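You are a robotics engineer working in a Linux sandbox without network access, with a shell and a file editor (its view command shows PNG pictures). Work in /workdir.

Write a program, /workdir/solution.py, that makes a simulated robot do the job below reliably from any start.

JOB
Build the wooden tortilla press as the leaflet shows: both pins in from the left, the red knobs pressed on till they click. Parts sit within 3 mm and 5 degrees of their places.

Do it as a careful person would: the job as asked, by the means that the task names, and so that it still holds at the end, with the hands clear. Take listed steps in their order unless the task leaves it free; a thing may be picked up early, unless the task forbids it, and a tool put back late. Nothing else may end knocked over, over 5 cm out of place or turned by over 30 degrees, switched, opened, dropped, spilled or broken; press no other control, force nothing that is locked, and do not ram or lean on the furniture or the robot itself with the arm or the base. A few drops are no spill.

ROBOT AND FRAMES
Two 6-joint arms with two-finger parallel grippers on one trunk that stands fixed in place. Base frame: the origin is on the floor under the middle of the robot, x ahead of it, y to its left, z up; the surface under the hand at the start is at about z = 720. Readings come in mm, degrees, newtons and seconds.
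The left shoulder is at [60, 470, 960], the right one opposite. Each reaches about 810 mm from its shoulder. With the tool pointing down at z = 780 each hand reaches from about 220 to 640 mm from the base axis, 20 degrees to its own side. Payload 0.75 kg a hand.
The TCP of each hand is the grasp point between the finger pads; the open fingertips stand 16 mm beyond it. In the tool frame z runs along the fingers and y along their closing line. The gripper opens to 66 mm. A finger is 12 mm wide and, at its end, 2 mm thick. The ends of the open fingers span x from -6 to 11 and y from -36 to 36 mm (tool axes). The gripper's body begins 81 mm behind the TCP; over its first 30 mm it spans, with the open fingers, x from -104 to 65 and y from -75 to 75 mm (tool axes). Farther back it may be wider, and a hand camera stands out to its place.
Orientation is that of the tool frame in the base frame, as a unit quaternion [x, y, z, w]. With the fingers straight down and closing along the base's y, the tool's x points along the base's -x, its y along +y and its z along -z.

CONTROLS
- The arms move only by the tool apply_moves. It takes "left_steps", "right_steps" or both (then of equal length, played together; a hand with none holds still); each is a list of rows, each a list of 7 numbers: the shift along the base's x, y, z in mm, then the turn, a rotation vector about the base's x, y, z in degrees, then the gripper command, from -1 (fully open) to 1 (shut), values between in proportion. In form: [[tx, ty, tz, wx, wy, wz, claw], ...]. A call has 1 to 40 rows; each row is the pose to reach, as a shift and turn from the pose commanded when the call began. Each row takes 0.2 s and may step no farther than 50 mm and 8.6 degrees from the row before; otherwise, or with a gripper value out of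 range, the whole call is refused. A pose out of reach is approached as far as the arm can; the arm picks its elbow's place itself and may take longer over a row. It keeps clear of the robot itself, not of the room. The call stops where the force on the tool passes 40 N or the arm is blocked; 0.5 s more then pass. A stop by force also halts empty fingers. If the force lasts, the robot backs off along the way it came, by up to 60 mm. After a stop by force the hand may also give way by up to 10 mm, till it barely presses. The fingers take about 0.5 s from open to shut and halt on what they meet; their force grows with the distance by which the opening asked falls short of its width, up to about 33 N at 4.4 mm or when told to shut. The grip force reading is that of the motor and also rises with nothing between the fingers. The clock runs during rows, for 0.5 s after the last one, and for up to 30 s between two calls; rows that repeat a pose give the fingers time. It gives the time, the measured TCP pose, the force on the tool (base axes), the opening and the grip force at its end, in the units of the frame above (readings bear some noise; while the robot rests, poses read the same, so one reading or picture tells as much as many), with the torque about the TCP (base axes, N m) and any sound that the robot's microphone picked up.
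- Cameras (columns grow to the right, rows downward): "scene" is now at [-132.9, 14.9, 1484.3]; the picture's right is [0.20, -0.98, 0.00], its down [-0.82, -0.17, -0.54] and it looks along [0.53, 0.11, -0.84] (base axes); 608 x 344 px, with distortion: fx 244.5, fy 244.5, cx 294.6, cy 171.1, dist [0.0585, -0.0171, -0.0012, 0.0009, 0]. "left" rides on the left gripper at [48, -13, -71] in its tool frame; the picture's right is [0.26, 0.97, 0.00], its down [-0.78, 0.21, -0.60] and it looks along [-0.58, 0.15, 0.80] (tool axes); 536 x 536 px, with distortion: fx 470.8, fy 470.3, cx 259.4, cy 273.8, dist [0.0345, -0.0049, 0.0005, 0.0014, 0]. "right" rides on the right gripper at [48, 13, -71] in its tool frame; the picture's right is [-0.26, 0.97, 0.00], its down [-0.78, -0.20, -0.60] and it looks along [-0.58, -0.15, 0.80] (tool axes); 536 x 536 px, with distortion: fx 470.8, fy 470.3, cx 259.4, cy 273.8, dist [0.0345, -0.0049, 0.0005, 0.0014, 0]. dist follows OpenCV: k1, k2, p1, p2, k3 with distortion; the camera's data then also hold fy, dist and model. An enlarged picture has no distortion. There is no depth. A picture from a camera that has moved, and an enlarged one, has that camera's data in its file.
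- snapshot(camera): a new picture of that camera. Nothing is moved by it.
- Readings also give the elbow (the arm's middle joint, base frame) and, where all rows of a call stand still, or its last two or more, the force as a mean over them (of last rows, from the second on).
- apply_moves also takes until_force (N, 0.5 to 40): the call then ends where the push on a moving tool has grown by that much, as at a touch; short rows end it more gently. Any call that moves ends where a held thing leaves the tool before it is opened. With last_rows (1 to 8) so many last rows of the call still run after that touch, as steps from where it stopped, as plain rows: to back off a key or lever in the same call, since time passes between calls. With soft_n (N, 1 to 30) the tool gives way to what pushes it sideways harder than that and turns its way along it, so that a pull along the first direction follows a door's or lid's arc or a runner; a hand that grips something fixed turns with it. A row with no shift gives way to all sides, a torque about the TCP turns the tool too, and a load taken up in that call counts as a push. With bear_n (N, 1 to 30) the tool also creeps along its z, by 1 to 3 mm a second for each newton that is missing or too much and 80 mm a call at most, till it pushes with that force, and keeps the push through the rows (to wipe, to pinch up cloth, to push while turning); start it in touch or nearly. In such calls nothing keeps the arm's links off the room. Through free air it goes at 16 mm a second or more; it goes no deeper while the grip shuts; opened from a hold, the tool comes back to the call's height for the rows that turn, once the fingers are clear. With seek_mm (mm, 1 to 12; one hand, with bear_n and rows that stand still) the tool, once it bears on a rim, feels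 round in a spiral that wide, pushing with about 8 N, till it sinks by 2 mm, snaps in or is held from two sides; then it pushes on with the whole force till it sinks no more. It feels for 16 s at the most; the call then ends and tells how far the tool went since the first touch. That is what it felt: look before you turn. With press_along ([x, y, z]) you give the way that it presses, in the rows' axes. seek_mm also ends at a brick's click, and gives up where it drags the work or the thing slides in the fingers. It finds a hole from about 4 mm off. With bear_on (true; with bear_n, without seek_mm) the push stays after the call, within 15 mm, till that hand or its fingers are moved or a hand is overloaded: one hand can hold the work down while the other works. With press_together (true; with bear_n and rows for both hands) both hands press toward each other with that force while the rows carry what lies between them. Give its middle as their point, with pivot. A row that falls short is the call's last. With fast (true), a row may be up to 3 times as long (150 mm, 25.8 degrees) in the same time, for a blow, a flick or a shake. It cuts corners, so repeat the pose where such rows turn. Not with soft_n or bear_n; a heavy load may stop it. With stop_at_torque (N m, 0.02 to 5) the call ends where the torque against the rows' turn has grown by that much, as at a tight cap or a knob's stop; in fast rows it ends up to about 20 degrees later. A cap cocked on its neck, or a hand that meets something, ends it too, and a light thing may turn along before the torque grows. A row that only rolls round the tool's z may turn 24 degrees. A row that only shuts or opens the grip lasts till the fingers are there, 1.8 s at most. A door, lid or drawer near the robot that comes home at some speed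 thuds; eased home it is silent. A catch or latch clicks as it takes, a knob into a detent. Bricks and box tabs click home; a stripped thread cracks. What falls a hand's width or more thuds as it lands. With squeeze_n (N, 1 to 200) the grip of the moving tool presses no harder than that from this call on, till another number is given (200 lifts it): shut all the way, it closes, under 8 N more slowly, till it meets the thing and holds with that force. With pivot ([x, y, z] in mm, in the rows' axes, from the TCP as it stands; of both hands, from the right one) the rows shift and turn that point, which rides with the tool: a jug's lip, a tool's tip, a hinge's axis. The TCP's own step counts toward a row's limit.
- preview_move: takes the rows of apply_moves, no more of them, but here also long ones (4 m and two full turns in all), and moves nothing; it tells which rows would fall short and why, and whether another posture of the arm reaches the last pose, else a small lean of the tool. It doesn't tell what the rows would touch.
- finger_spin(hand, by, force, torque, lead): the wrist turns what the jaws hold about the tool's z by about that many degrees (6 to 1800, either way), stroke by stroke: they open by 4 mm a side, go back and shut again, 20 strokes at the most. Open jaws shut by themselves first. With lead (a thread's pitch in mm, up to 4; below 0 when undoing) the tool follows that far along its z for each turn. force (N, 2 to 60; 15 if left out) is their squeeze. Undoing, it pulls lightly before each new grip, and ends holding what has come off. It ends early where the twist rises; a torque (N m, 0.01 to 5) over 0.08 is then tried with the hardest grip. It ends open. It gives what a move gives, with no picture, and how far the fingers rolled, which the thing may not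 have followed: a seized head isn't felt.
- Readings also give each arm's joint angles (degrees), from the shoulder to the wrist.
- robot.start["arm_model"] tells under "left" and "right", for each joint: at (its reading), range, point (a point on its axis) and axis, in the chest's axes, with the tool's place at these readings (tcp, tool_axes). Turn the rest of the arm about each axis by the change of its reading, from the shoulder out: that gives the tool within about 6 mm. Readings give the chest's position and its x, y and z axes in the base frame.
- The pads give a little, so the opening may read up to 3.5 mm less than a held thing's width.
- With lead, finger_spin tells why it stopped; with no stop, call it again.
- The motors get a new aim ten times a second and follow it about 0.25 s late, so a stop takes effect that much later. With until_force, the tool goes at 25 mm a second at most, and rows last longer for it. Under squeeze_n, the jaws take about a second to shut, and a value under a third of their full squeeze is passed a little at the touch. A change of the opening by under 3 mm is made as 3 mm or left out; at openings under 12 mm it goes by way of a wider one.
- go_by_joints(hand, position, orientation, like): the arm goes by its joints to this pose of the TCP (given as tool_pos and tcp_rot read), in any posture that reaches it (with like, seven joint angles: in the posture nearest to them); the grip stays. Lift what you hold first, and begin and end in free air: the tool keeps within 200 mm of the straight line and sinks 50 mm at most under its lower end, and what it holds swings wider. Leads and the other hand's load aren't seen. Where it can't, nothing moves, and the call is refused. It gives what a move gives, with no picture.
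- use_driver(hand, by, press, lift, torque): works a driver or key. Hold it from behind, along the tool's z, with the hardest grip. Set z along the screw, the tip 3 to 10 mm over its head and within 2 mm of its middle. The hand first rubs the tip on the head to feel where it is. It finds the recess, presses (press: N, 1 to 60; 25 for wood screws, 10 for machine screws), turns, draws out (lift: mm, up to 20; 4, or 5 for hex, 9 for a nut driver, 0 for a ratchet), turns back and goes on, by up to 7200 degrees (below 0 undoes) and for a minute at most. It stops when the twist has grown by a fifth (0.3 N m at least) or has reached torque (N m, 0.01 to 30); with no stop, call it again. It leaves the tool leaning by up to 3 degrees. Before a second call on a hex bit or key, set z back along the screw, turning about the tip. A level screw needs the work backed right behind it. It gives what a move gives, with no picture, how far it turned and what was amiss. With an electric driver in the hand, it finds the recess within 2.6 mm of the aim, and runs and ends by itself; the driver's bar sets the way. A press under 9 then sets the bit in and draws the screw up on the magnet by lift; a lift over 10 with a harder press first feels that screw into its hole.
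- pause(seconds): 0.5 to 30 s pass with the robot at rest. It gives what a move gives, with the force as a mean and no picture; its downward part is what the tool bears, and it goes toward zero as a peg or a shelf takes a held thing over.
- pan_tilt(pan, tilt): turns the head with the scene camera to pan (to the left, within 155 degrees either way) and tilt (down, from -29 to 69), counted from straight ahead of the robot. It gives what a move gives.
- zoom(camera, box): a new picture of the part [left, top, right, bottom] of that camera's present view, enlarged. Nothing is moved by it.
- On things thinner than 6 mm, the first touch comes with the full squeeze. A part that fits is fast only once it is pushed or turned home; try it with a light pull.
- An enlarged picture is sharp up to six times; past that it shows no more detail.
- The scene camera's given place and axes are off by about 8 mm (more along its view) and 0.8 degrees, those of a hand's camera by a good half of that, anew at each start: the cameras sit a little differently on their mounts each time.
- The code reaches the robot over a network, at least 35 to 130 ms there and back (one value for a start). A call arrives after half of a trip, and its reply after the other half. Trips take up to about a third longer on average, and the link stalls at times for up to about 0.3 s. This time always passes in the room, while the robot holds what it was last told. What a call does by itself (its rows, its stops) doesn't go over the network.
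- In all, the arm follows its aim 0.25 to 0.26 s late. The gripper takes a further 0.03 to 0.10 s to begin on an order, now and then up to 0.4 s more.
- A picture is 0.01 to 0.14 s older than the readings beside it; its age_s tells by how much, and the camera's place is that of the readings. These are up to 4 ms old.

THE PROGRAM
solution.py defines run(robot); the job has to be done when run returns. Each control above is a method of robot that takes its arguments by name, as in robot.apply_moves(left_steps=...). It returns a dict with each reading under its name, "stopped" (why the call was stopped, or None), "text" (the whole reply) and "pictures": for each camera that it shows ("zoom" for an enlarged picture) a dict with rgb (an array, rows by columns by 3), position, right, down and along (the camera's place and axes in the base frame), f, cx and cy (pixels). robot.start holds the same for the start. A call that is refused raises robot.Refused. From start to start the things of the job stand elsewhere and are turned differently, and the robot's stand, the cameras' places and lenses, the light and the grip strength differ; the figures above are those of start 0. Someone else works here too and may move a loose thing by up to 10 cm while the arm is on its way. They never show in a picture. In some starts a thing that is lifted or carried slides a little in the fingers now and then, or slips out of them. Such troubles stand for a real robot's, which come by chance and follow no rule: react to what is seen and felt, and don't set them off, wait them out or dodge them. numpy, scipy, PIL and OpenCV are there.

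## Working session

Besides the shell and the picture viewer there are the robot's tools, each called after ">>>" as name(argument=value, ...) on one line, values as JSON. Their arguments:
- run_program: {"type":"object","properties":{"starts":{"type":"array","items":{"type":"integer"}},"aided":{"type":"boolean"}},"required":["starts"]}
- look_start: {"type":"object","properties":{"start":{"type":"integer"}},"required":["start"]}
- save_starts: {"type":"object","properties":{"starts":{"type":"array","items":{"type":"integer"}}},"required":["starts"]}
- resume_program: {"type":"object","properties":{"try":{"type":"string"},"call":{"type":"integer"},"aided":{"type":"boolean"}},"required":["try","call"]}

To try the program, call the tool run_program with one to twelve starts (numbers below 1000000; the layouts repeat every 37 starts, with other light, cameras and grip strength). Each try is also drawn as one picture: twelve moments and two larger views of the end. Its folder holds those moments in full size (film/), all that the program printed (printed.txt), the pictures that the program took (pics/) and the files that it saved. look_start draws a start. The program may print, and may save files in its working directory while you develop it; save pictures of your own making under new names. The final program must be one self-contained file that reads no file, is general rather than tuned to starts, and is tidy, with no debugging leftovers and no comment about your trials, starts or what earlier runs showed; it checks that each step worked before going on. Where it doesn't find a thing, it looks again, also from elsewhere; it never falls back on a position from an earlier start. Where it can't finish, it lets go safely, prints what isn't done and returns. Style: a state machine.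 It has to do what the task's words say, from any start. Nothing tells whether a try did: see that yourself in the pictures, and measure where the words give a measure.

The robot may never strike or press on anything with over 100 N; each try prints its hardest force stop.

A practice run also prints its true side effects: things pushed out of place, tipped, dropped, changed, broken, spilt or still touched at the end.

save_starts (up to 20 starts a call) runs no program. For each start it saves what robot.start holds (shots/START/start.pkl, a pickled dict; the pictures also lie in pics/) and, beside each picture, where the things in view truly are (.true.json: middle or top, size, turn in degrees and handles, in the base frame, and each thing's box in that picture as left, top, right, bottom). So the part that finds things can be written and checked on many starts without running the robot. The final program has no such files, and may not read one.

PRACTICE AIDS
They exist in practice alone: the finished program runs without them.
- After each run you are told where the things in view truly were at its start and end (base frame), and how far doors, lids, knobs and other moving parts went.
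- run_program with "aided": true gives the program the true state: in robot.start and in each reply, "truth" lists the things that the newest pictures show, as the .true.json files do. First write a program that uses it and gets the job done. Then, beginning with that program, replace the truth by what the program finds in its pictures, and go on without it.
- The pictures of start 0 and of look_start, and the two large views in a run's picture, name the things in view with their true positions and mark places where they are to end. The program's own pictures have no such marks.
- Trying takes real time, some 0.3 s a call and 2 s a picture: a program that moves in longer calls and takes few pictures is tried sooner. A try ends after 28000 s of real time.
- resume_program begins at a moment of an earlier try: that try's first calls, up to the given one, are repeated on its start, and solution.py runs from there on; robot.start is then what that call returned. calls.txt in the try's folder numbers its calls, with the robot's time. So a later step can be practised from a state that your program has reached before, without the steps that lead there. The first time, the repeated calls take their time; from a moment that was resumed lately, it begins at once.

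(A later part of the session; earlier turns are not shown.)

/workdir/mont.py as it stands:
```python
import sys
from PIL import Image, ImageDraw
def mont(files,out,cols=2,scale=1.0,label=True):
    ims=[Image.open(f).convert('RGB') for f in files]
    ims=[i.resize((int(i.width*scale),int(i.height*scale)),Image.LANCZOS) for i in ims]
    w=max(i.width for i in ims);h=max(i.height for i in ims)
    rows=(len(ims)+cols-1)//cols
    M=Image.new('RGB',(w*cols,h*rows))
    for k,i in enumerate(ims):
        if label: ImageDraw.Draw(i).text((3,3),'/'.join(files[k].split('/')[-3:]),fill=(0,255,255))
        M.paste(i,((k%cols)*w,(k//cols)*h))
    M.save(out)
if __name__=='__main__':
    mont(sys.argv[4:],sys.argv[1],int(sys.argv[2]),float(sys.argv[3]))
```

View /workdir/m.png

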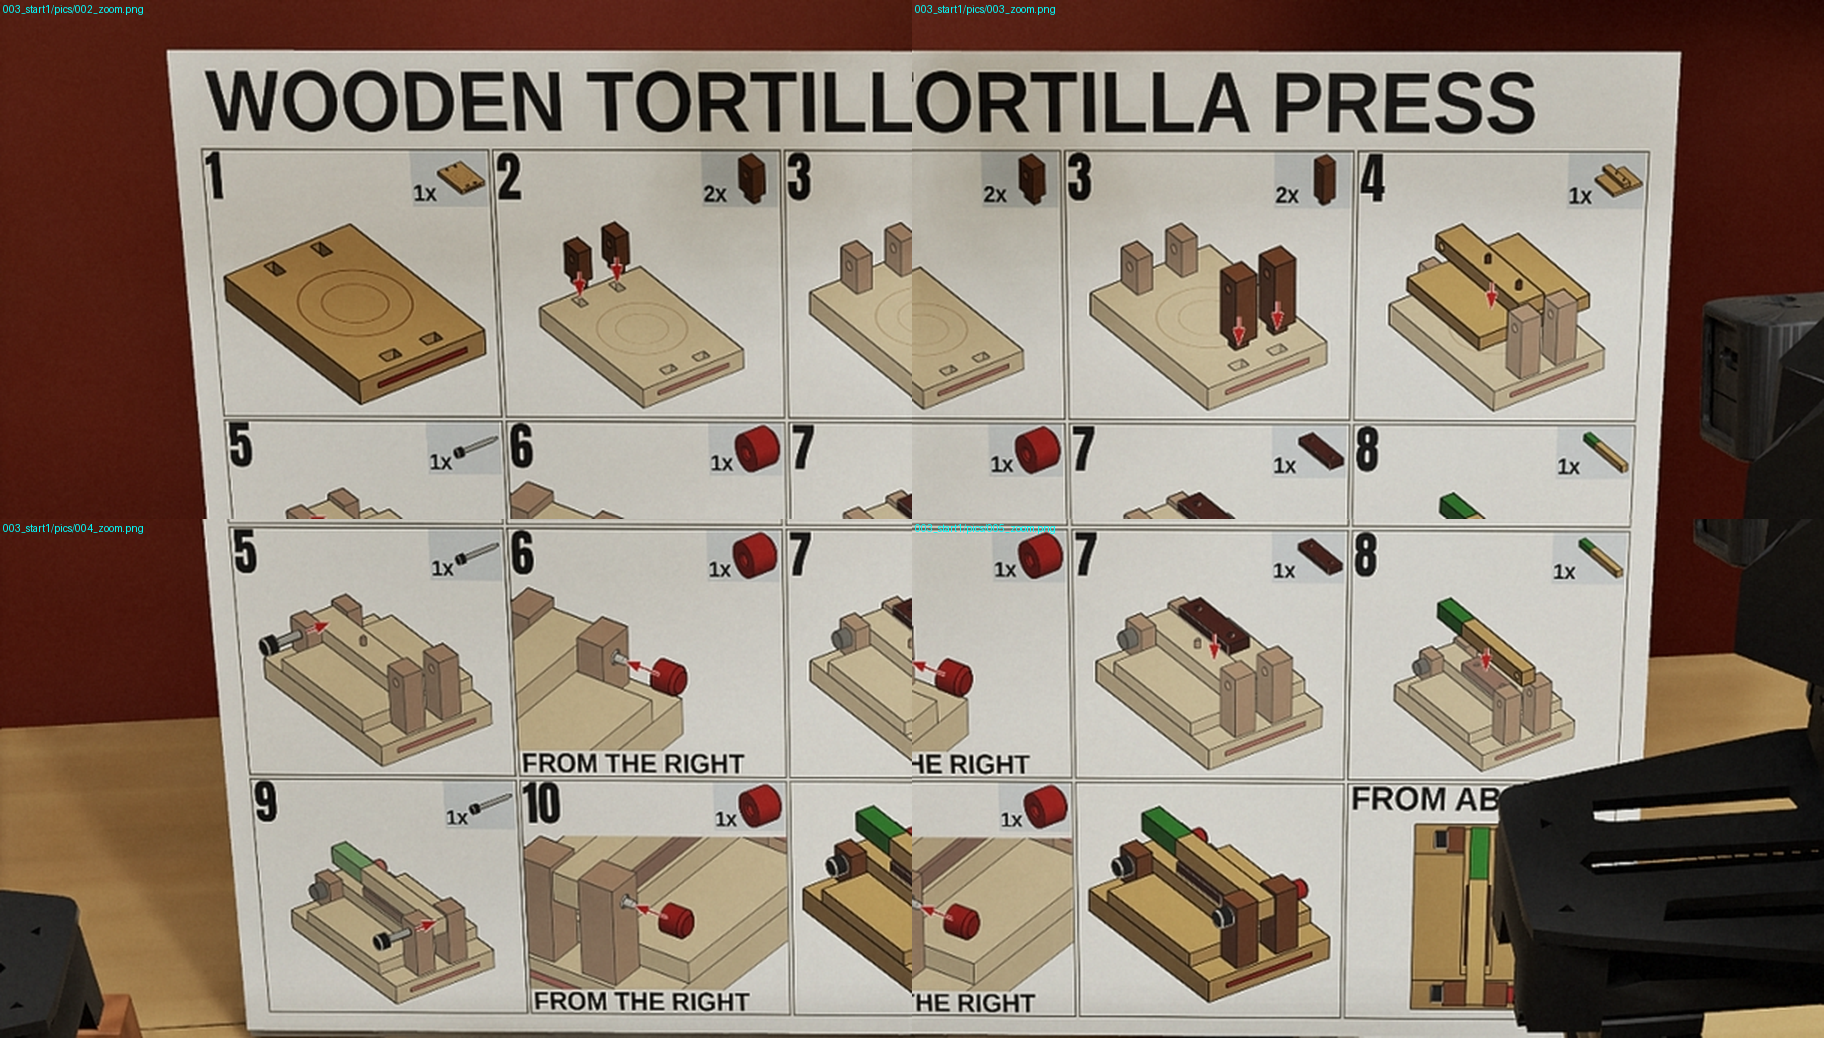

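View /workdir/m2.png

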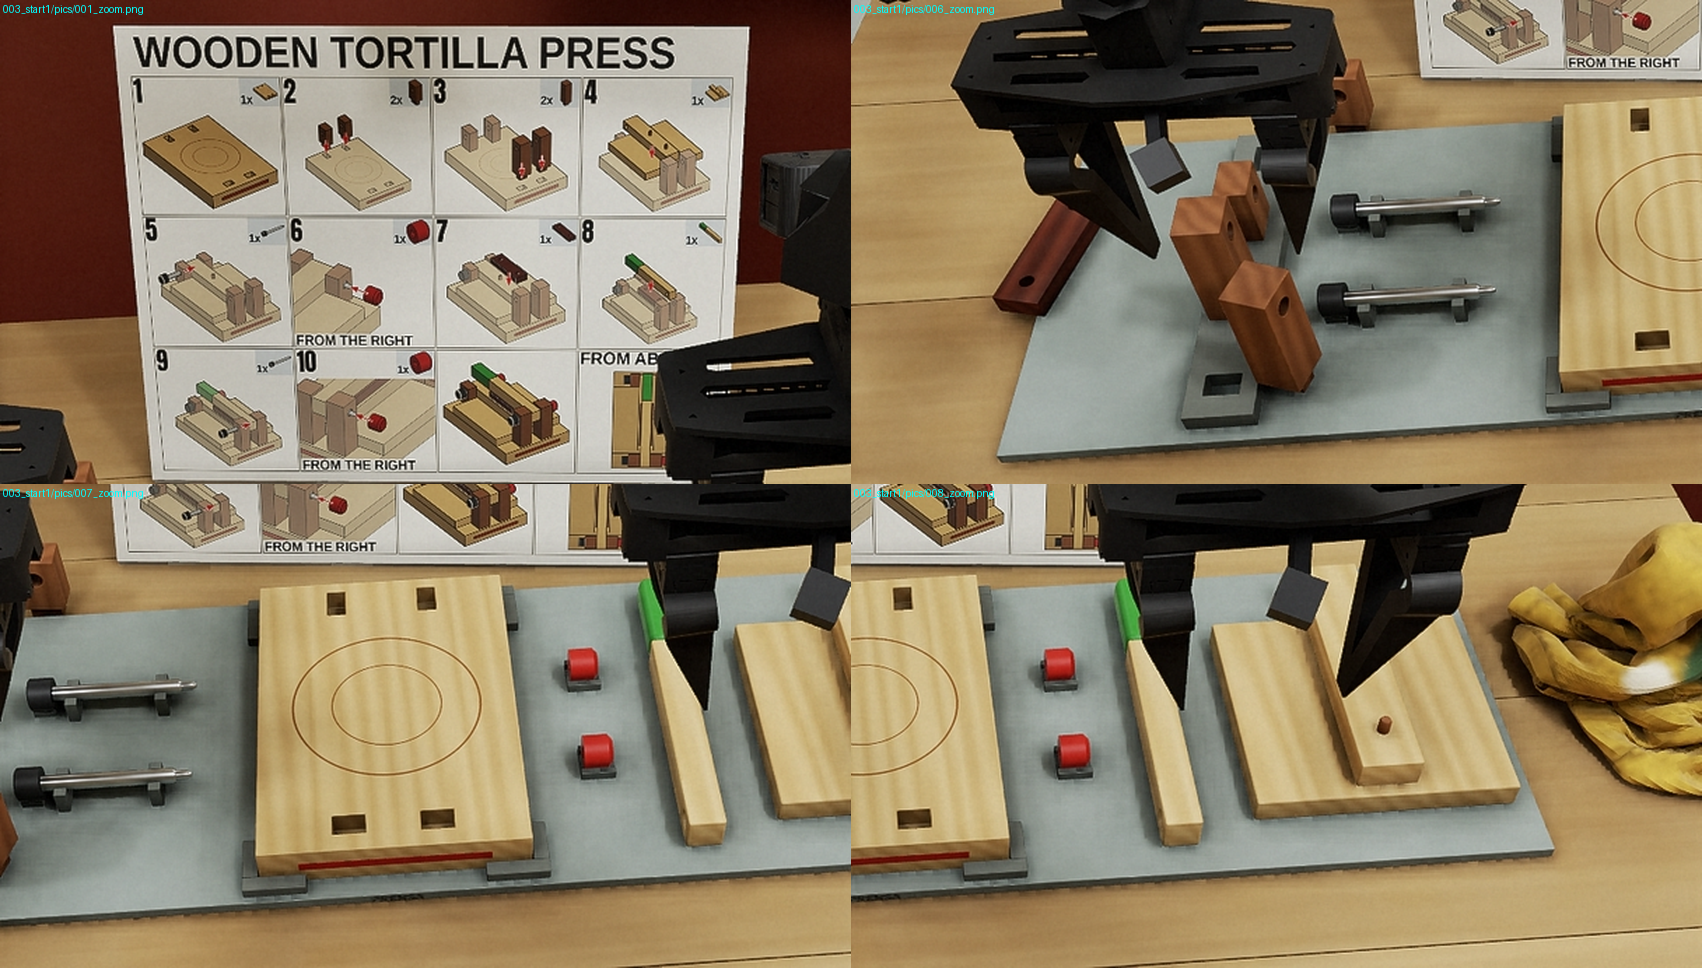

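```bash
cd /workdir; cat > tab.py <<'E'
import json,pickle,sys,glob,os
import numpy as np
for s in sorted(int(x) for x in os.listdir('shots')):
    d=pickle.load(open(f'shots/{s}/start.pkl','rb'))
    T={}
    for c in ['scene','left','right']:
        for x in json.load(open(f'shots/{s}/pics/000_{c}.true.json'))['things']:
            if 'centre' in x: T[(x['name'],tuple(x['centre']))]=x
            else: print('???',x)
    t=list(T.values())
    b=[x for x in t if x['name']=='press base'][0]
    o=np.array(b['centre']);o[2]=720
    print('==',s,'base',b['centre'],b['yaw'],d['left_tool_pos'],d['right_tool_pos'],d['chest position'],d['pictures']['scene']['f'],d['pictures']['left']['f'])
    print('    ',' | '.join(f"{x['name'][:7]} {(np.array(x['centre'])-o).astype(int).tolist()} {x['yaw']:.0f} {x.get('tilt')}" for x in t if x['name'] in('hinge block','lever post','pressure bar') or 'size' not in x or x['name'] not in ('press lid','press lever','steel pin','red knob','press base','tortilla press board')))
E
python3 tab.py; python3 mont.py m.png 3 1 shots/{2,3,4,5,6,7,8,9,10,11,12,13}/pics/000_scene.png
```

```text
== 0 base [585.0, 10.0, 743.0] -90.0 [321.6, 722.9, 1042.2] [396.4, -131.9, 972.2] [-0.1, -0.2, 960.1] 244.5 470.8
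     hinge b [129, 260, 38] 37 0 | hinge b [34, 295, 38] -90 0 | lever p [-82, 212, 56] -96 0 | lever p [-100, 295, 56] -90 0 | pressur [61, 413, 16] -21 0
== 1 base [585.0, 10.0, 743.0] -90.0 [392.4, 223.9, 977.8] [316.6, -159.5, 1047.0] [0.1, 0.0, 959.9] 282.5 470.8
     hinge b [147, 242, 29] -5 0 | hinge b [34, 295, 38] -90 0 | lever p [-34, 295, 56] -90 0 | lever p [-93, 254, 56] 70 0 | pressur [29, 426, 16] -104 0
== 2 base [535.0, -40.0, 743.0] -90.0 [368.1, 198.9, 1043.2] [371.8, -191.4, 994.6] [0.0, -0.1, 960.1] 241.0 470.8
     hinge b [114, 447, 29] -74 0 | hinge b [34, 295, 38] -90 0 | lever p [-34, 295, 56] -90 0 | lever p [-100, 295, 56] -90 0 | pressur [-76, 382, 16] 126 0
== 3 base [535.0, 10.0, 743.0] -90.0 [308.3, 732.7, 971.1] [266.4, -114.6, 1075.2] [0.0, -0.1, 960.0] 225.5 470.8
     hinge b [133, 337, 38] -157 0 | hinge b [34, 295, 38] -90 0 | lever p [-34, 295, 56] -90 0 | lever p [-100, 295, 56] -90 0 | pressur [-3, 434, 15] -42 10
== 4 base [585.0, 10.0, 743.0] -90.0 [307.8, 737.3, 1052.9] [336.8, -109.1, 1021.4] [-0.2, 0.1, 959.9] 240.8 470.8
     hinge b [14, 394, 38] 162 0 | hinge b [-98, 213, 38] 122 0 | lever p [-34, 295, 56] -90 0 | lever p [-100, 295, 56] -90 0 | pressur [94, 378, 16] 142 0
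== 5 base [535.0, -40.0, 743.0] -90.0 [263.0, 122.5, 1073.6] [321.6, -149.4, 1030.6] [-0.2, -0.0, 960.0] 218.5 470.8
     hinge b [189, 408, 11] 38 90 | hinge b [34, 295, 38] -90 0 | lever p [-34, 295, 56] -90 0 | lever p [-100, 295, 56] -90 0 | pressur [-29, 449, 12] -82 12
== 6 base [535.0, 10.0, 743.0] -90.0 [349.4, 230.5, 1067.5] [343.2, -87.1, 999.1] [0.0, -0.2, 960.0] 212.5 470.8
     hinge b [-38, 404, 38] 156 0 | hinge b [34, 295, 38] -90 0 | lever p [-34, 295, 56] -90 0 | lever p [-100, 236, 56] 0 0 | pressur [54, 408, 16] -130 0
== 7 base [535.0, -40.0, 743.0] -90.0 [337.1, 109.5, 1048.3] [383.8, -165.7, 986.9] [0.1, -0.1, 960.0] 239.0 470.8
     hinge b [125, 405, 38] -16 0 | hinge b [34, 295, 38] -90 0 | lever p [-34, 295, 56] -90 0 | lever p [-100, 295, 56] -90 0 | pressur [-47, 425, 16] 64 0
== 8 base [585.0, 10.0, 743.0] -90.0 [315.0, 731.1, 1067.3] [377.2, -181.6, 1006.8] [-0.1, -0.0, 960.1] 259.6 470.8
     hinge b [146, 290, 29] 24 0 | hinge b [34, 295, 38] -90 0 | lever p [-34, 295, 56] -90 0 | lever p [-100, 213, 56] 137 0 | pressur [113, 367, 16] 57 0
== 9 base [585.0, 10.0, 743.0] -90.0 [366.9, 201.2, 1042.9] [281.9, -66.9, 1070.1] [-0.1, -0.1, 960.1] 219.4 470.8
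     hinge b [14, 424, 38] -93 0 | hinge b [-1, 213, 38] -7 0 | lever p [-34, 295, 56] -90 0 | lever p [-100, 295, 56] -90 0 | pressur [82, 405, 16] 163 0
== 10 base [585.0, -40.0, 743.0] -90.0 [331.9, 712.0, 1041.0] [322.5, -146.6, 1048.9] [0.0, -0.1, 960.0] 282.4 470.8
     hinge b [128, 359, 38] 78 0 | hinge b [34, 295, 38] -90 0 | lever p [-34, 295, 56] -90 0 | lever p [-100, 295, 56] -90 0 | pressur [62, 422, 16] 14 0
== 11 base [585.0, 10.0, 743.0] -90.0 [411.7, 233.4, 974.3] [277.3, -84.4, 1053.0] [-0.1, 0.2, 959.9] 214.5 470.8
     hinge b [133, 339, 38] -137 0 | hinge b [34, 295, 38] -90 0 | lever p [-95, 213, 56] 5 0 | lever p [-100, 295, 56] -90 0 | pressur [-45, 445, 14] 43 8
== 12 base [535.0, -40.0, 743.0] -90.0 [367.6, 199.2, 984.2] [331.8, -123.3, 1004.6] [0.1, -0.1, 960.0] 237.1 470.8
     hinge b [54, 493, 11] -103 90 | hinge b [34, 295, 38] -90 0 | lever p [-34, 295, 56] -90 0 | lever p [-100, 295, 56] -90 0 | pressur [-73, 382, 16] 63 0Traceback (most recent call last):
  File "/workdir/tab.py", line 11, in <module>
    b=[x for x in t if x['name']=='press base'][0]
      ~~~~~~~~~~~~~~~~~~~~~~~~~~~~~~~~~~~~~~~~~^^^
IndexError: list index out of range
```

View /workdir/m.png

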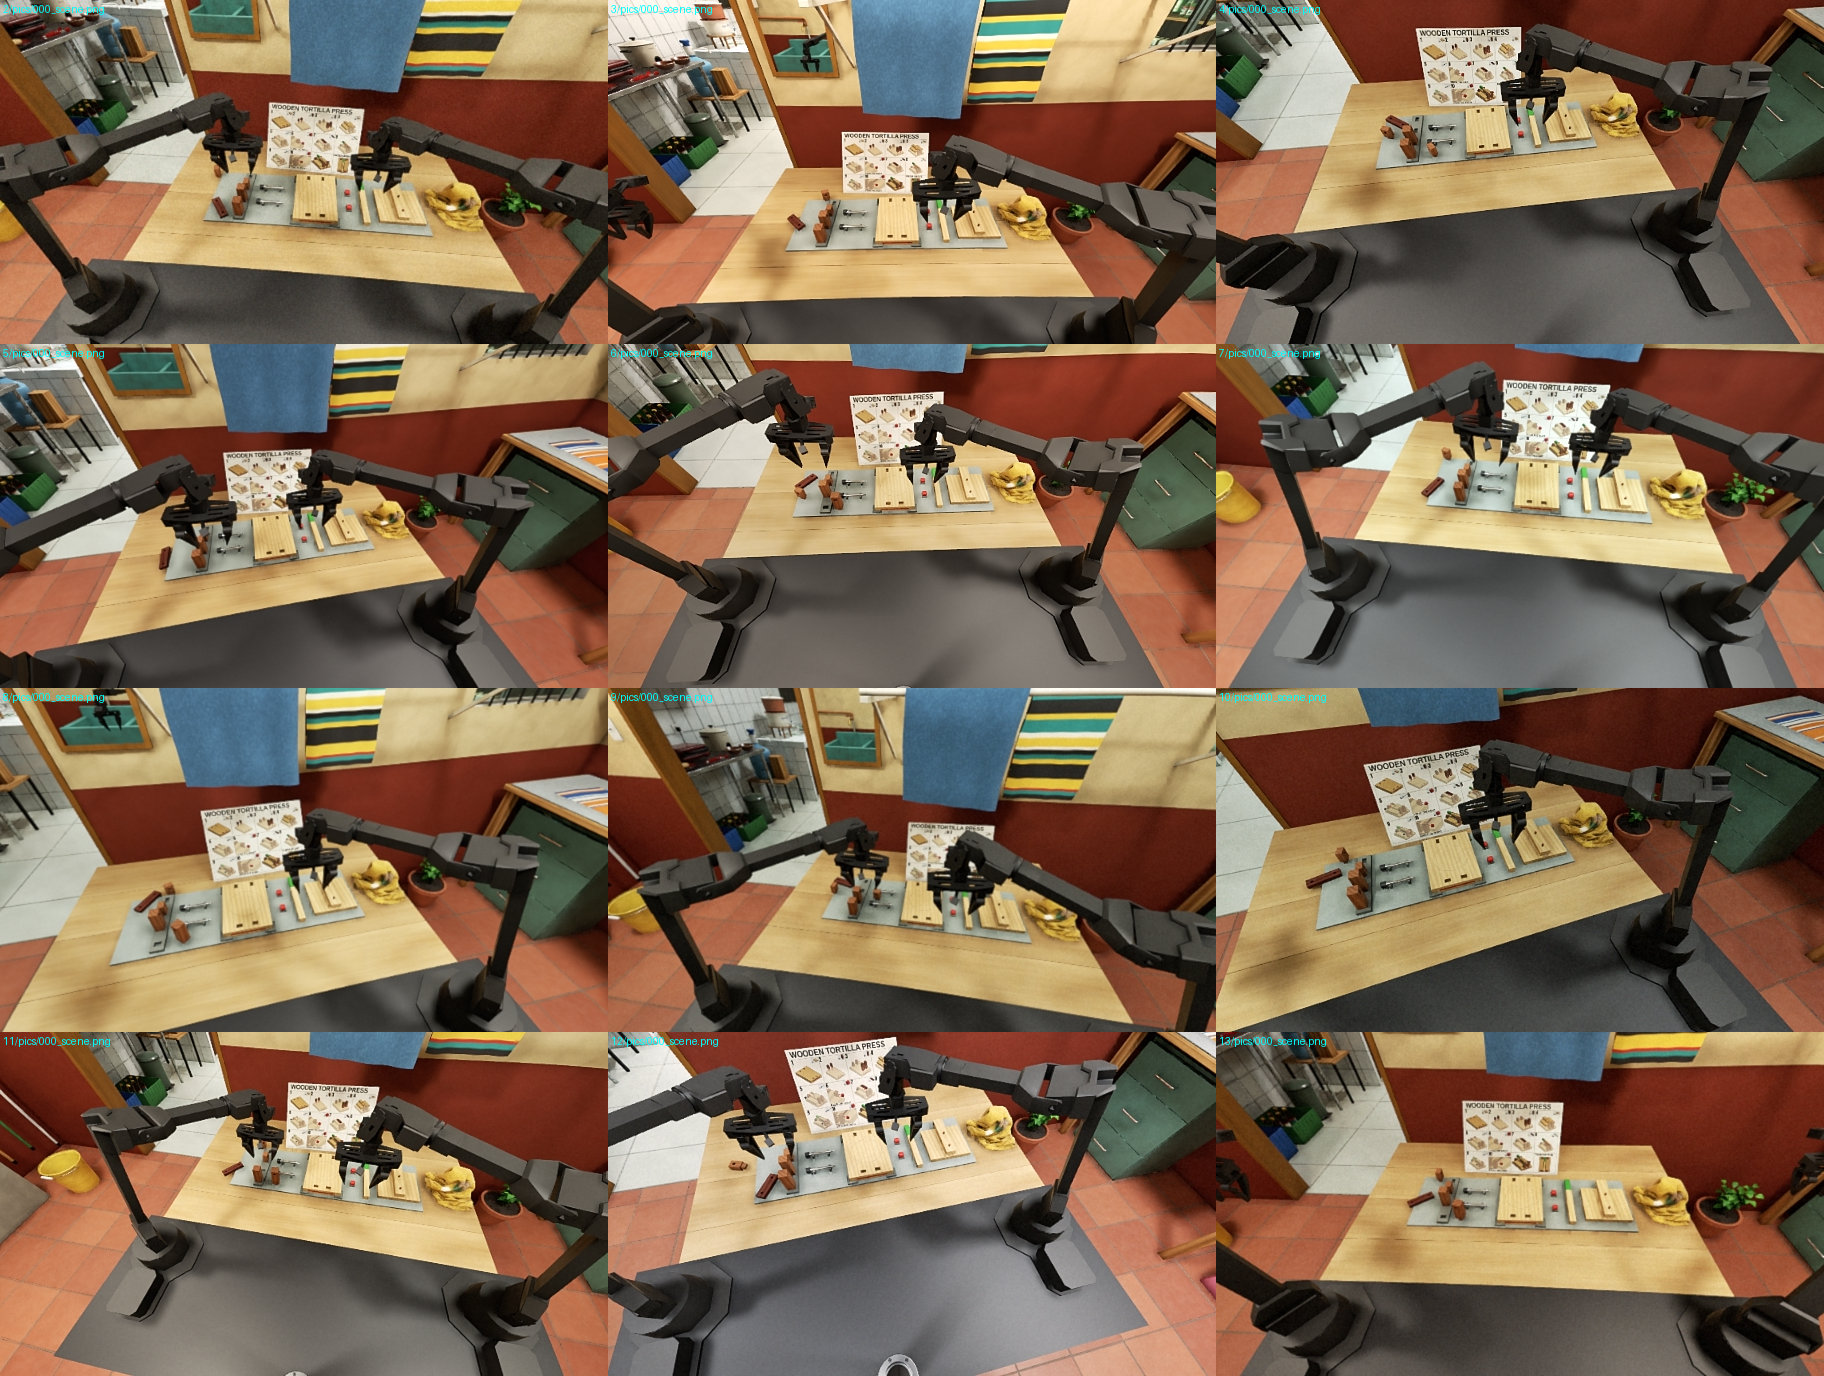

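```bash
cd /workdir; cat > tab.py <<'E'
import json,pickle,sys,glob,os
import numpy as np
for s in sorted(int(x) for x in os.listdir('shots')):
    if s<int(sys.argv[1]): continue
    d=pickle.load(open(f'shots/{s}/start.pkl','rb'))
    T={}
    for c in ['scene','left','right']:
        for x in json.load(open(f'shots/{s}/pics/000_{c}.true.json'))['things']:
            if 'centre' in x: T[(x['name'],tuple(x['centre']))]=x
            else: print('???',x)
    t=list(T.values())
    b=[x for x in t if x['name']=='press base']
    if not b: print(s,t);continue
    b=b[0]
    o=np.array(b['centre']);o[2]=720
    print('==',s,'base',b['centre'],b['yaw'],d['left_tool_pos'],d['right_tool_pos'],d['chest position'],d['pictures']['scene']['f'],d['pictures']['left']['f'])
    print('    ',' | '.join(f"{x['name'][:7]} {(np.array(x['centre'])-o).astype(int).tolist()} {x['yaw']:.0f} {x.get('tilt')}" for x in t if x['name'] in('hinge block','lever post','pressure bar') or 'size' not in x or x['name'] not in ('press lid','press lever','steel pin','red knob','press base','tortilla press board')))
E
python3 tab.py 13
```

```text
13 [{'name': 'hinge block', 'centre': [698.0, 364.0, 758.0], 'size': [22.0, 32.0, 58.0], 'yaw': 85.0, 'tilt': 0, 'foot_top_z': [729.0, 787.0]}, {'name': 'hinge block', 'centre': [619.0, 305.0, 758.0], 'size': [22.0, 32.0, 58.0], 'yaw': -90.0, 'tilt': 0, 'foot_top_z': [729.0, 787.0]}, {'name': 'lever post', 'centre': [551.0, 305.0, 776.0], 'size': [30.0, 32.0, 94.0], 'yaw': -90.0, 'tilt': 0, 'foot_top_z': [729.0, 823.0]}, {'name': 'lever post', 'centre': [486.0, 237.0, 776.0], 'size': [30.0, 32.0, 94.0], 'yaw': -15.0, 'tilt': 0, 'foot_top_z': [729.0, 823.0]}, {'name': 'press lid', 'centre': [585.0, -320.0, 753.0], 'size': [170.0, 195.0, 48.0], 'yaw': -90.0, 'tilt':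 0, 'foot_top_z': [729.0, 777.0]}, {'name': 'pressure bar', 'centre': [575.0, 418.0, 736.0], 'size': [32.0, 104.0, 14.0], 'yaw': -144.0, 'tilt': 0, 'foot_top_z': [729.0, 743.0]}, {'name': 'press lever', 'centre': [586.0, -185.0, 741.0], 'size': [24.0, 230.0, 24.0], 'yaw': -90.0, 'tilt': 0, 'foot_top_z': [729.0, 753.0]}, {'name': 'steel pin', 'centre': [625.0, 194.0, 745.0], 'size': [22.0, 22.0, 112.0], 'yaw': -2.0, 'tilt': 90, 'foot_top_z': [734.0, 756.0]}, {'name': 'steel pin', 'centre': [545.0, 194.0, 745.0], 'size': [22.0, 22.0, 112.0], 'yaw': -2.0, 'tilt': 90, 'foot_top_z': [734.0, 756.0]}, {'name': 'red knob', 'centre': [625.0, -126.0, 743.0], 'size': [22.0, 22.0, 19.0], 'yaw': -94.0, 'tilt': 89, 'foot_top_z': [732.0, 754.0]}, {'name': 'red knob', 'centre': [545.0, -126.0, 743.0], 'size': [22.0, 22.0, 19.0], 'yaw': -93.0, 'tilt': 89, 'foot_top_z': [732.0, 754.0]}, {'name': 'yellow t-shirt', 'centre': [585.0, -532.0, 758.0], 'corners': [[670.0, -557.0, 722.0], [681.0, -471.0, 727.0], [507.0, -486.0, 722.0], [491.0, -604.0, 730.0]], 'top_z': 851.0, 'own_corners': [[587.0, -605.0, 721.0], [577.0, -544.0, 721.0], [671.0, -477.0, 721.0], [505.0, -586.0, 721.0]], 'lies_open': 0.18, 'neck': [587.0, -452.0, 732.0], 'box': [511, 42, 539, 88]}]
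== 14 base [585.0, 10.0, 743.0] -90.0 [317.3, 725.9, 1009.1] [338.6, -103.3, 1039.5] [0.0, -0.0, 960.1] 248.9 470.8
     hinge b [119, 229, 38] 135 0 | hinge b [34, 295, 38] -90 0 | lever p [-34, 295, 56] -90 0 | lever p [-80, 220, 56] 8 0 | pressur [71, 348, 16] 87 0
== 15 base [535.0, -40.0, 743.0] -90.0 [325.6, 139.8, 1030.2] [330.3, -126.9, 1053.6] [0.1, 0.0, 960.1] 224.3 470.8
     hinge b [-50, 495, 11] -89 90 | hinge b [34, 295, 38] -90 0 | lever p [-34, 295, 56] -90 0 | lever p [-100, 295, 56] -90 0 | pressur [47, 428, 16] 15 0
== 16 base [535.0, 10.0, 743.0] -90.0 [449.4, 275.0, 998.2] [339.7, -97.9, 973.6] [-0.0, 0.1, 960.0] 274.2 470.8
     hinge b [-61, 427, 38] -107 0 | hinge b [34, 295, 38] -90 0 | lever p [-34, 295, 56] -90 0 | lever p [-100, 295, 56] -90 0 | pressur [83, 444, 14] 142 8
== 17 base [585.0, 10.0, 743.0] -90.0 [325.9, 139.1, 1032.3] [273.4, -98.3, 1063.5] [-0.2, 0.2, 959.9] 281.1 470.8
     hinge b [92, 360, 38] 67 0 | hinge b [34, 295, 38] -90 0 | lever p [-85, 226, 56] 75 0 | lever p [-100, 295, 56] -90 0 | pressur [-77, 418, 16] 106 0
== 18 base [535.0, -40.0, 743.0] -90.0 [326.5, 138.0, 1037.7] [331.6, -124.1, 1041.6] [-0.0, -0.2, 960.0] 266.0 470.8
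     hinge b [48, 486, 11] 63 90 | hinge b [34, 295, 38] -90 0 | lever p [-34, 295, 56] -90 0 | lever p [-100, 295, 56] -90 0 | pressur [-56, 431, 16] 10 10
== 19 base [535.0, 10.0, 743.0] -90.0 [327.6, 135.5, 1045.7] [339.9, -100.6, 1020.2] [0.2, -0.3, 960.0] 233.1 470.8
     hinge b [94, 390, 38] 68 0 | hinge b [34, 295, 38] -90 0 | lever p [-92, 214, 56] -47 0 | lever p [-100, 295, 56] -90 0 | pressur [-30, 418, 16] 162 0
```

```bash
cd /workdir; cat > solution.py <<'E'
import numpy as np, time, os, sys
from scipy.spatial.transform import Rotation as Rot
def rows(shift, rv, g, n):
    return [[*(np.array(shift)*(i+1)/n), *(np.array(rv)*(i+1)/n), g] for i in range(n)]
def run(robot):
    print(os.getcwd(), sys.version, os.cpu_count())
    print([a for a in dir(robot) if not a.startswith('_')])
    t=time.time()
    r=robot.apply_moves(left_steps=rows([0,0,0],[0,0,0],-1,1))
    print(time.time()-t, r['text'], r.keys(), r['pictures'].keys()); t=time.time()
    r=robot.apply_moves(right_steps=rows([0,-250,0],[0,0,0],-1,8), left_steps=rows([0,200,0],[0,0,0],-1,8))
    print(time.time()-t, r['text'], r['pictures'].keys()); t=time.time()
    r=robot.preview_move(left_steps=[[400,-400,-150,0,0,0,-1]])
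    print(time.time()-t, r); t=time.time()
    r=robot.pause(seconds=1)
    print(time.time()-t, r['text'], r['pictures'].keys()); t=time.time()
    r=robot.pan_tilt(pan=0,tilt=45)
    print(time.time()-t, r['text'], r['pictures'].keys()); t=time.time()
    r=robot.snapshot(camera='scene')
    print(time.time()-t, r['text'], r['pictures'].keys()); t=time.time()
    r=robot.zoom(camera='scene', box=[240,130,340,187])
    print(time.time()-t, r['text'], r['pictures'].keys()); t=time.time()
    print(r.get('truth'))
    r=robot.zoom(camera='scene', box=[240,165,340,222])
    r=robot.zoom(camera='left', box=[0,0,536,536])
    print(time.time()-t, r['text'], r['pictures'].keys()); t=time.time()
E
```

```text
(no output)
```

>>> run_program(starts=[1], aided=true)

```text
start 1: the program ran to its end; ended at 6 s after 9 calls; force stops 0; side effects: none; picture: runs/004_start1/film.png
truly, at the start (base frame, mm): hinge block middle [732.0, 252.0, 749.0], turned -5.0 degrees; hinge block middle [619.0, 305.0, 758.0], turned -90.0 degrees; lever post middle [551.0, 305.0, 776.0], turned -90.0 degrees; lever post middle [492.0, 264.0, 776.0], turned 70.0 degrees; press lid middle [586.0, -320.0, 753.0], turned -90.0 degrees; pressure bar middle [614.0, 436.0, 736.0], turned -104.0 degrees; press lever middle [586.0, -185.0, 741.0], turned -90.0 degrees; steel pin middle [625.0, 194.0, 745.0], turned -2.0 degrees; steel pin middle [545.0, 194.0, 745.0], turned -2.0 degrees; red knob middle [625.0, -125.0, 743.0], turned -94.0 degrees; red knob middle [545.0, -125.0, 743.0], turned -93.0 degrees; press base middle [585.0, 10.0, 743.0], turned -90.0 degrees; tortilla press board middle [585.0, 10.0, 733.0], turned -90.0 degrees
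truly, at the end (base frame, mm): hinge block middle [732.0, 252.0, 749.0], turned -5.0 degrees; hinge block middle [619.0, 305.0, 758.0], turned -90.0 degrees; lever post middle [551.0, 305.0, 776.0], turned -90.0 degrees; lever post middle [492.0, 264.0, 776.0], turned 70.0 degrees; press lid middle [586.0, -320.0, 753.0], turned -90.0 degrees; pressure bar middle [614.0, 436.0, 736.0], turned -104.0 degrees; press lever middle [586.0, -185.0, 741.0], turned -90.0 degrees; steel pin middle [625.0, 194.0, 745.0], turned -2.0 degrees; steel pin middle [545.0, 194.0, 745.0], turned -2.0 degrees; red knob middle [625.0, -125.0, 743.0], turned -94.0 degrees; red knob middle [545.0, -125.0, 743.0], turned -93.0 degrees; yellow t-shirt middle [585.0, -532.0, 758.0], its own corners (two of the hem, then the upper outer ends) [[587.0, -605.0, 721.0], [577.0, -544.0, 721.0], [671.0, -477.0, 721.0], [505.0, -586.0, 721.0]], the middle of its top edge [587.0, -452.0, 732.0], 18% lying open
01, 1.0, 0.001, -0.009]
right_contact_force: [11.4, 4.2, 3.2]
right_moment: [-0.07, -0.19, -0.06]
right_finger_gap: 66.0
right_grip_force: 0.3
right_joint angles: [13.2, -16.9, 0.0, 110.0, 0.4, 87.9, 13.1]
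right_elbow: [30.9, -477.1, 1264.0]
chest position: [0.1, 0.0, 959.9]
chest axes: [[1.0, 0.0, 0.0], [0.0, 1.0, 0.0], [0.0, 0.0, 1.0]]
head pan, tilt: [0.0, 45.0] dict_keys([])
0.8556609153747559 taken dict_keys(['scene'])
0.30437326431274414 6.08 times; it has an f, cx and cy of its own dict_keys(['zoom'])
[{'name': 'hinge block', 'centre': [732.0, 252.0, 749.0], 'size': [22.0, 32.0, 58.0], 'yaw': -5.0, 'tilt': 0, 'foot_top_z': [720.0, 778.0]}, {'name': 'hinge block', 'centre': [619.0, 305.0, 758.0], 'size': [22.0, 32.0, 58.0], 'yaw': -90.0, 'tilt': 0, 'foot_top_z': [729.0, 787.0]}, {'name': 'lever post', 'centre': [551.0, 305.0, 776.0], 'size': [30.0, 32.0, 94.0], 'yaw': -90.0, 'tilt': 0, 'foot_top_z': [729.0, 823.0]}, {'name': 'lever post', 'centre': [492.0, 264.0, 776.0], 'size': [30.0, 32.0, 94.0], 'yaw': 70.0, 'tilt': 0, 'foot_top_z': [729.0, 823.0]}, {'name': 'press lid', 'centre': [586.0, -320.0, 753.0], 'size': [170.0, 195.0, 48.0], 'yaw': -90.0, 'tilt': 0, 'foot_top_z': [729.0, 777.0]}, {'name': 'pressure bar', 'centre': [614.0, 436.0, 736.0], 'size': [32.0, 104.0, 14.0], 'yaw': -104.0, 'tilt': 0, 'foot_top_z': [729.0, 743.0]}, {'name': 'press lever', 'centre': [586.0, -185.0, 741.0], 'size': [24.0, 230.0, 24.0], 'yaw': -90.0, 'tilt': 0, 'foot_top_z': [729.0, 753.0]}, {'name': 'steel pin', 'centre': [625.0, 194.0, 745.0], 'size': [22.0, 22.0, 112.0], 'yaw': -2.0, 'tilt': 90, 'foot_top_z': [734.0, 756.0]}, {'name': 'steel pin', 'centre': [545.0, 194.0, 745.0], 'size': [22.0, 22.0, 112.0], 'yaw': -2.0, 'tilt': 90, 'foot_top_z': [734.0, 756.0]}, {'name': 'red knob', 'centre': [625.0, -125.0, 743.0], 'size': [22.0, 22.0, 19.0], 'yaw': -94.0, 'tilt': 89, 'foot_top_z': [732.0, 754.0]}, {'name': 'red knob', 'centre': [545.0, -125.0, 743.0], 'size': [22.0, 22.0, 19.0],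 'yaw': -93.0, 'tilt': 89, 'foot_top_z': [732.0, 754.0]}, {'name': 'yellow t-shirt', 'centre': [585.0, -532.0, 758.0], 'corners': [[671.0, -557.0, 722.0], [681.0, -471.0, 727.0], [507.0, -486.0, 722.0], [491.0, -603.0, 730.0]], 'top_z': 851.0, 'own_corners': [[587.0, -605.0, 721.0], [577.0, -544.0, 721.0], [671.0, -477.0, 721.0], [505.0, -586.0, 721.0]], 'lies_open': 0.18, 'neck': [587.0, -452.0, 732.0]}]
0.7491354942321777 1.01 times; it has an f, cx and cy of its own dict_keys(['zoom'])
```

```bash
cd /workdir; cut -c1-600 runs/004_start1/printed.txt | head -90; ls runs/004_start1/pics
```

```text
/workdir/runs/004_start1 3.13.15 (main, Aug  5 2026, 12:25:43) [GCC 15.3.0] 2
['Refused', 'start']
0.6761698722839355 t: 0.8
left_tool_pos: [392.4, 223.9, 977.9]
left_tcp_rot: [0.001, 1.0, 0.003, -0.004]
left_contact_force: [-2.2, 1.9, -1.6]
left_mean force: [-1.24, 2.03, -1.13]
left_moment: [-0.17, -0.14, -0.01]
left_finger_gap: 66.0
left_grip_force: 0.1
left_joint angles: [36.5, 12.4, 0.0, 89.7, 0.1, 78.6, 36.4]
left_elbow: [158.0, 396.9, 1240.1]
right_tool_pos: [316.5, -159.4, 1047.0]
right_tcp_rot: [-0.001, 1.0, -0.003, -0.003]
right_contact_force: [0.9, 1.3, 2.4]
right_mean force: [0.51, 0.98, 0.99]
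right_moment: [-0.13, 0.0, -0.03]
right_finger_gap: 66.0
right_grip_force: 0.0
right_joint angles: [50.4, 8.8, 0.0, 81.4, 0.0, 90.4, 50.3]
right_elbow: [127.0, -389.1, 1246.9]
left joints allow a turn about the tool's z of: [210.0, -130.0]
chest position: [0.1, 0.0, 959.9]
chest axes: [[1.0, 0.0, 0.0], [0.0, 1.0, 0.0], [0.0, 0.0, 1.0]]
head pan, tilt: [-4.5, 52.4] dict_keys(['stopped', 'text', 't', 'left_tool_pos', 'left_tcp_rot', 'left_contact_force', 'left_mean force', 'left_moment', 'left_finger_gap', 'left_grip_force', 'left_joint angles', 'left_elbow', 'right_tool_pos', 'right_tcp_rot', 'right_contact_force', 'right_mean force', 'right_moment', 'right_finger_gap', 'right_grip_force', 'right_joint angles', 'right_elbow', "left joints allow a turn about the tool's z of", 'chest position', 'chest axes', 'head pan, tilt', 'truth', 'pictures']) dict_keys([])
1.8875436782836914 t: 2.9
left_tool_pos: [393.8, 421.9, 974.7]
left_tcp_rot: [0.001, 1.0, 0.002, -0.014]
left_contact_force: [15.1, -2.8, 1.4]
left_moment: [0.2, 0.37, -0.02]
left_finger_gap: 66.0
left_grip_force: 0.0
left_joint angles: [8.2, -0.8, 0.0, 107.5, 0.0, 74.9, 8.1]
left_elbow: [114.8, 462.0, 1261.1]
right_tool_pos: [319.5, -407.0, 1049.0]
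right_tcp_rot: [-0.002, 1.0, 0.001, -0.008]
right_contact_force: [13.4, 3.7, 3.0]
right_moment: [0.02, -0.32, -0.03]
right_finger_gap: 66.0
right_grip_force: 0.1
right_joint angles: [13.4, -16.8, 0.0, 109.8, 0.4, 87.9, 13.1]
right_elbow: [30.9, -477.1, 1264.0]
left joints allow a turn about the tool's z of: [180.0, -160.0]
right joints allow a turn about the tool's z of: [160.0, -180.0]
chest position: [0.1, 0.0, 959.9]
chest axes: [[1.0, 0.0, 0.0], [0.0, 1.0, 0.0], [0.0, 0.0, 1.0]]
head pan, tilt: [-4.5, 52.4] dict_keys([])
0.1371898651123047 {'stopped': None, 'text': 'left hand would fall short: row 1 (row 1: the arm is stretched; short by 291.0 mm and 0.0 degrees; no clear posture reaches the last pose from here)', 'left hand would fall short': 'row 1 (row 1: the arm is stretched; short by 291.0 mm and 0.0 degrees; no clear posture reaches the last pose from here)', 'truth': [{'name': 'hinge block', 'centre': [732.0, 252.0, 749.0], 'size': [22.0, 32.0, 58.0], 'yaw': -5.0, 'tilt': 0, 'foot_top_z': [720.0, 778.0]}, {'name': 'hinge block', 'centre': [619.0, 305.0, 758.0], 'size': [22.0, 32.0, 58.0], 'yaw': -90.0, 
1.2542893886566162 t: 4.5
left_tool_pos: [393.4, 423.2, 974.6]
left_tcp_rot: [0.0, 1.0, 0.002, -0.014]
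left_contact_force: [14.6, -3.7, 0.7]
left_mean force: [15.39, -3.0, 1.94]
left_moment: [0.16, 0.35, 0.03]
left_finger_gap: 66.0
left_grip_force: 0.0
left_joint angles: [8.0, -0.8, 0.0, 107.6, 0.1, 74.8, 7.9]
left_elbow: [114.8, 462.0, 1261.1]
right_tool_pos: [319.2, -407.9, 1048.6]
right_tcp_rot: [-0.001, 1.0, 0.001, -0.009]
right_contact_force: [11.8, 4.4, 4.2]
right_mean force: [12.94, 4.55, 3.99]
right_moment: [-0.04, -0.16, -0.03]
right_finger_gap: 66.0
right_grip_force: 0.0
right_joint angles: [13.2, -16.8, 0.0, 109.9, 0.4, 87.9, 13.1]
right_elbow: [30.9, -477.1, 1264.0]
chest position: [0.1, 0.0, 959.9]
chest axes: [[1.0, 0.0, 0.0], [0.0, 1.0, 0.0], [0.0, 0.0, 1.0]]
head pan, tilt: [-4.5, 52.4] dict_keys([])
0.9032657146453857 t: 5.6
left_tool_pos: [393.3, 423.2, 974.6]
left_tcp_rot: [0.0, 1.0, 0.002, -0.014]
left_contact_force: [13.5, -2.9, 1.9]
left_moment: [0.15, 0.37, 0.02]
left_finger_gap: 66.0
left_grip_force: 0.1
left_joint angles: [8.0, -0.9, 0.0, 107.7, 0.1, 74.8, 7.9]
left_elbow: [114.1, 461.9, 1261.0]
right_tool_pos: [319.0, -408.0, 1048.5]
right_tcp_rot: [-0.001, 1.0, 0.001, -0.009]
right_contact_force: [11.4, 4.2, 3.2]
right_moment: [-0.07, -0.19, -0.06]
right_finger_gap: 66.0
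right_grip_force: 0.3
right_joint angles: [13.2, -16.9, 0.0, 110.0, 0.4, 87.9, 13.1]
right_elbow: [30.9, -477.1, 1264.0]
chest position: [0.1, 0.0, 959.9]
chest axes: [[1.0, 0.0, 0.0], [0.0, 1.0, 0.0], [0.0, 0.0, 1.0]]
head pan, tilt: [0.0, 45.0] dict_keys([])
000_left.json
000_left.png
000_right.json
000_right.png
000_scene.json
000_scene.png
007_scene.json
007_scene.png
008_zoom.json
008_zoom.png
009_zoom.json
009_zoom.png
010_zoom.json
010_zoom.png
```

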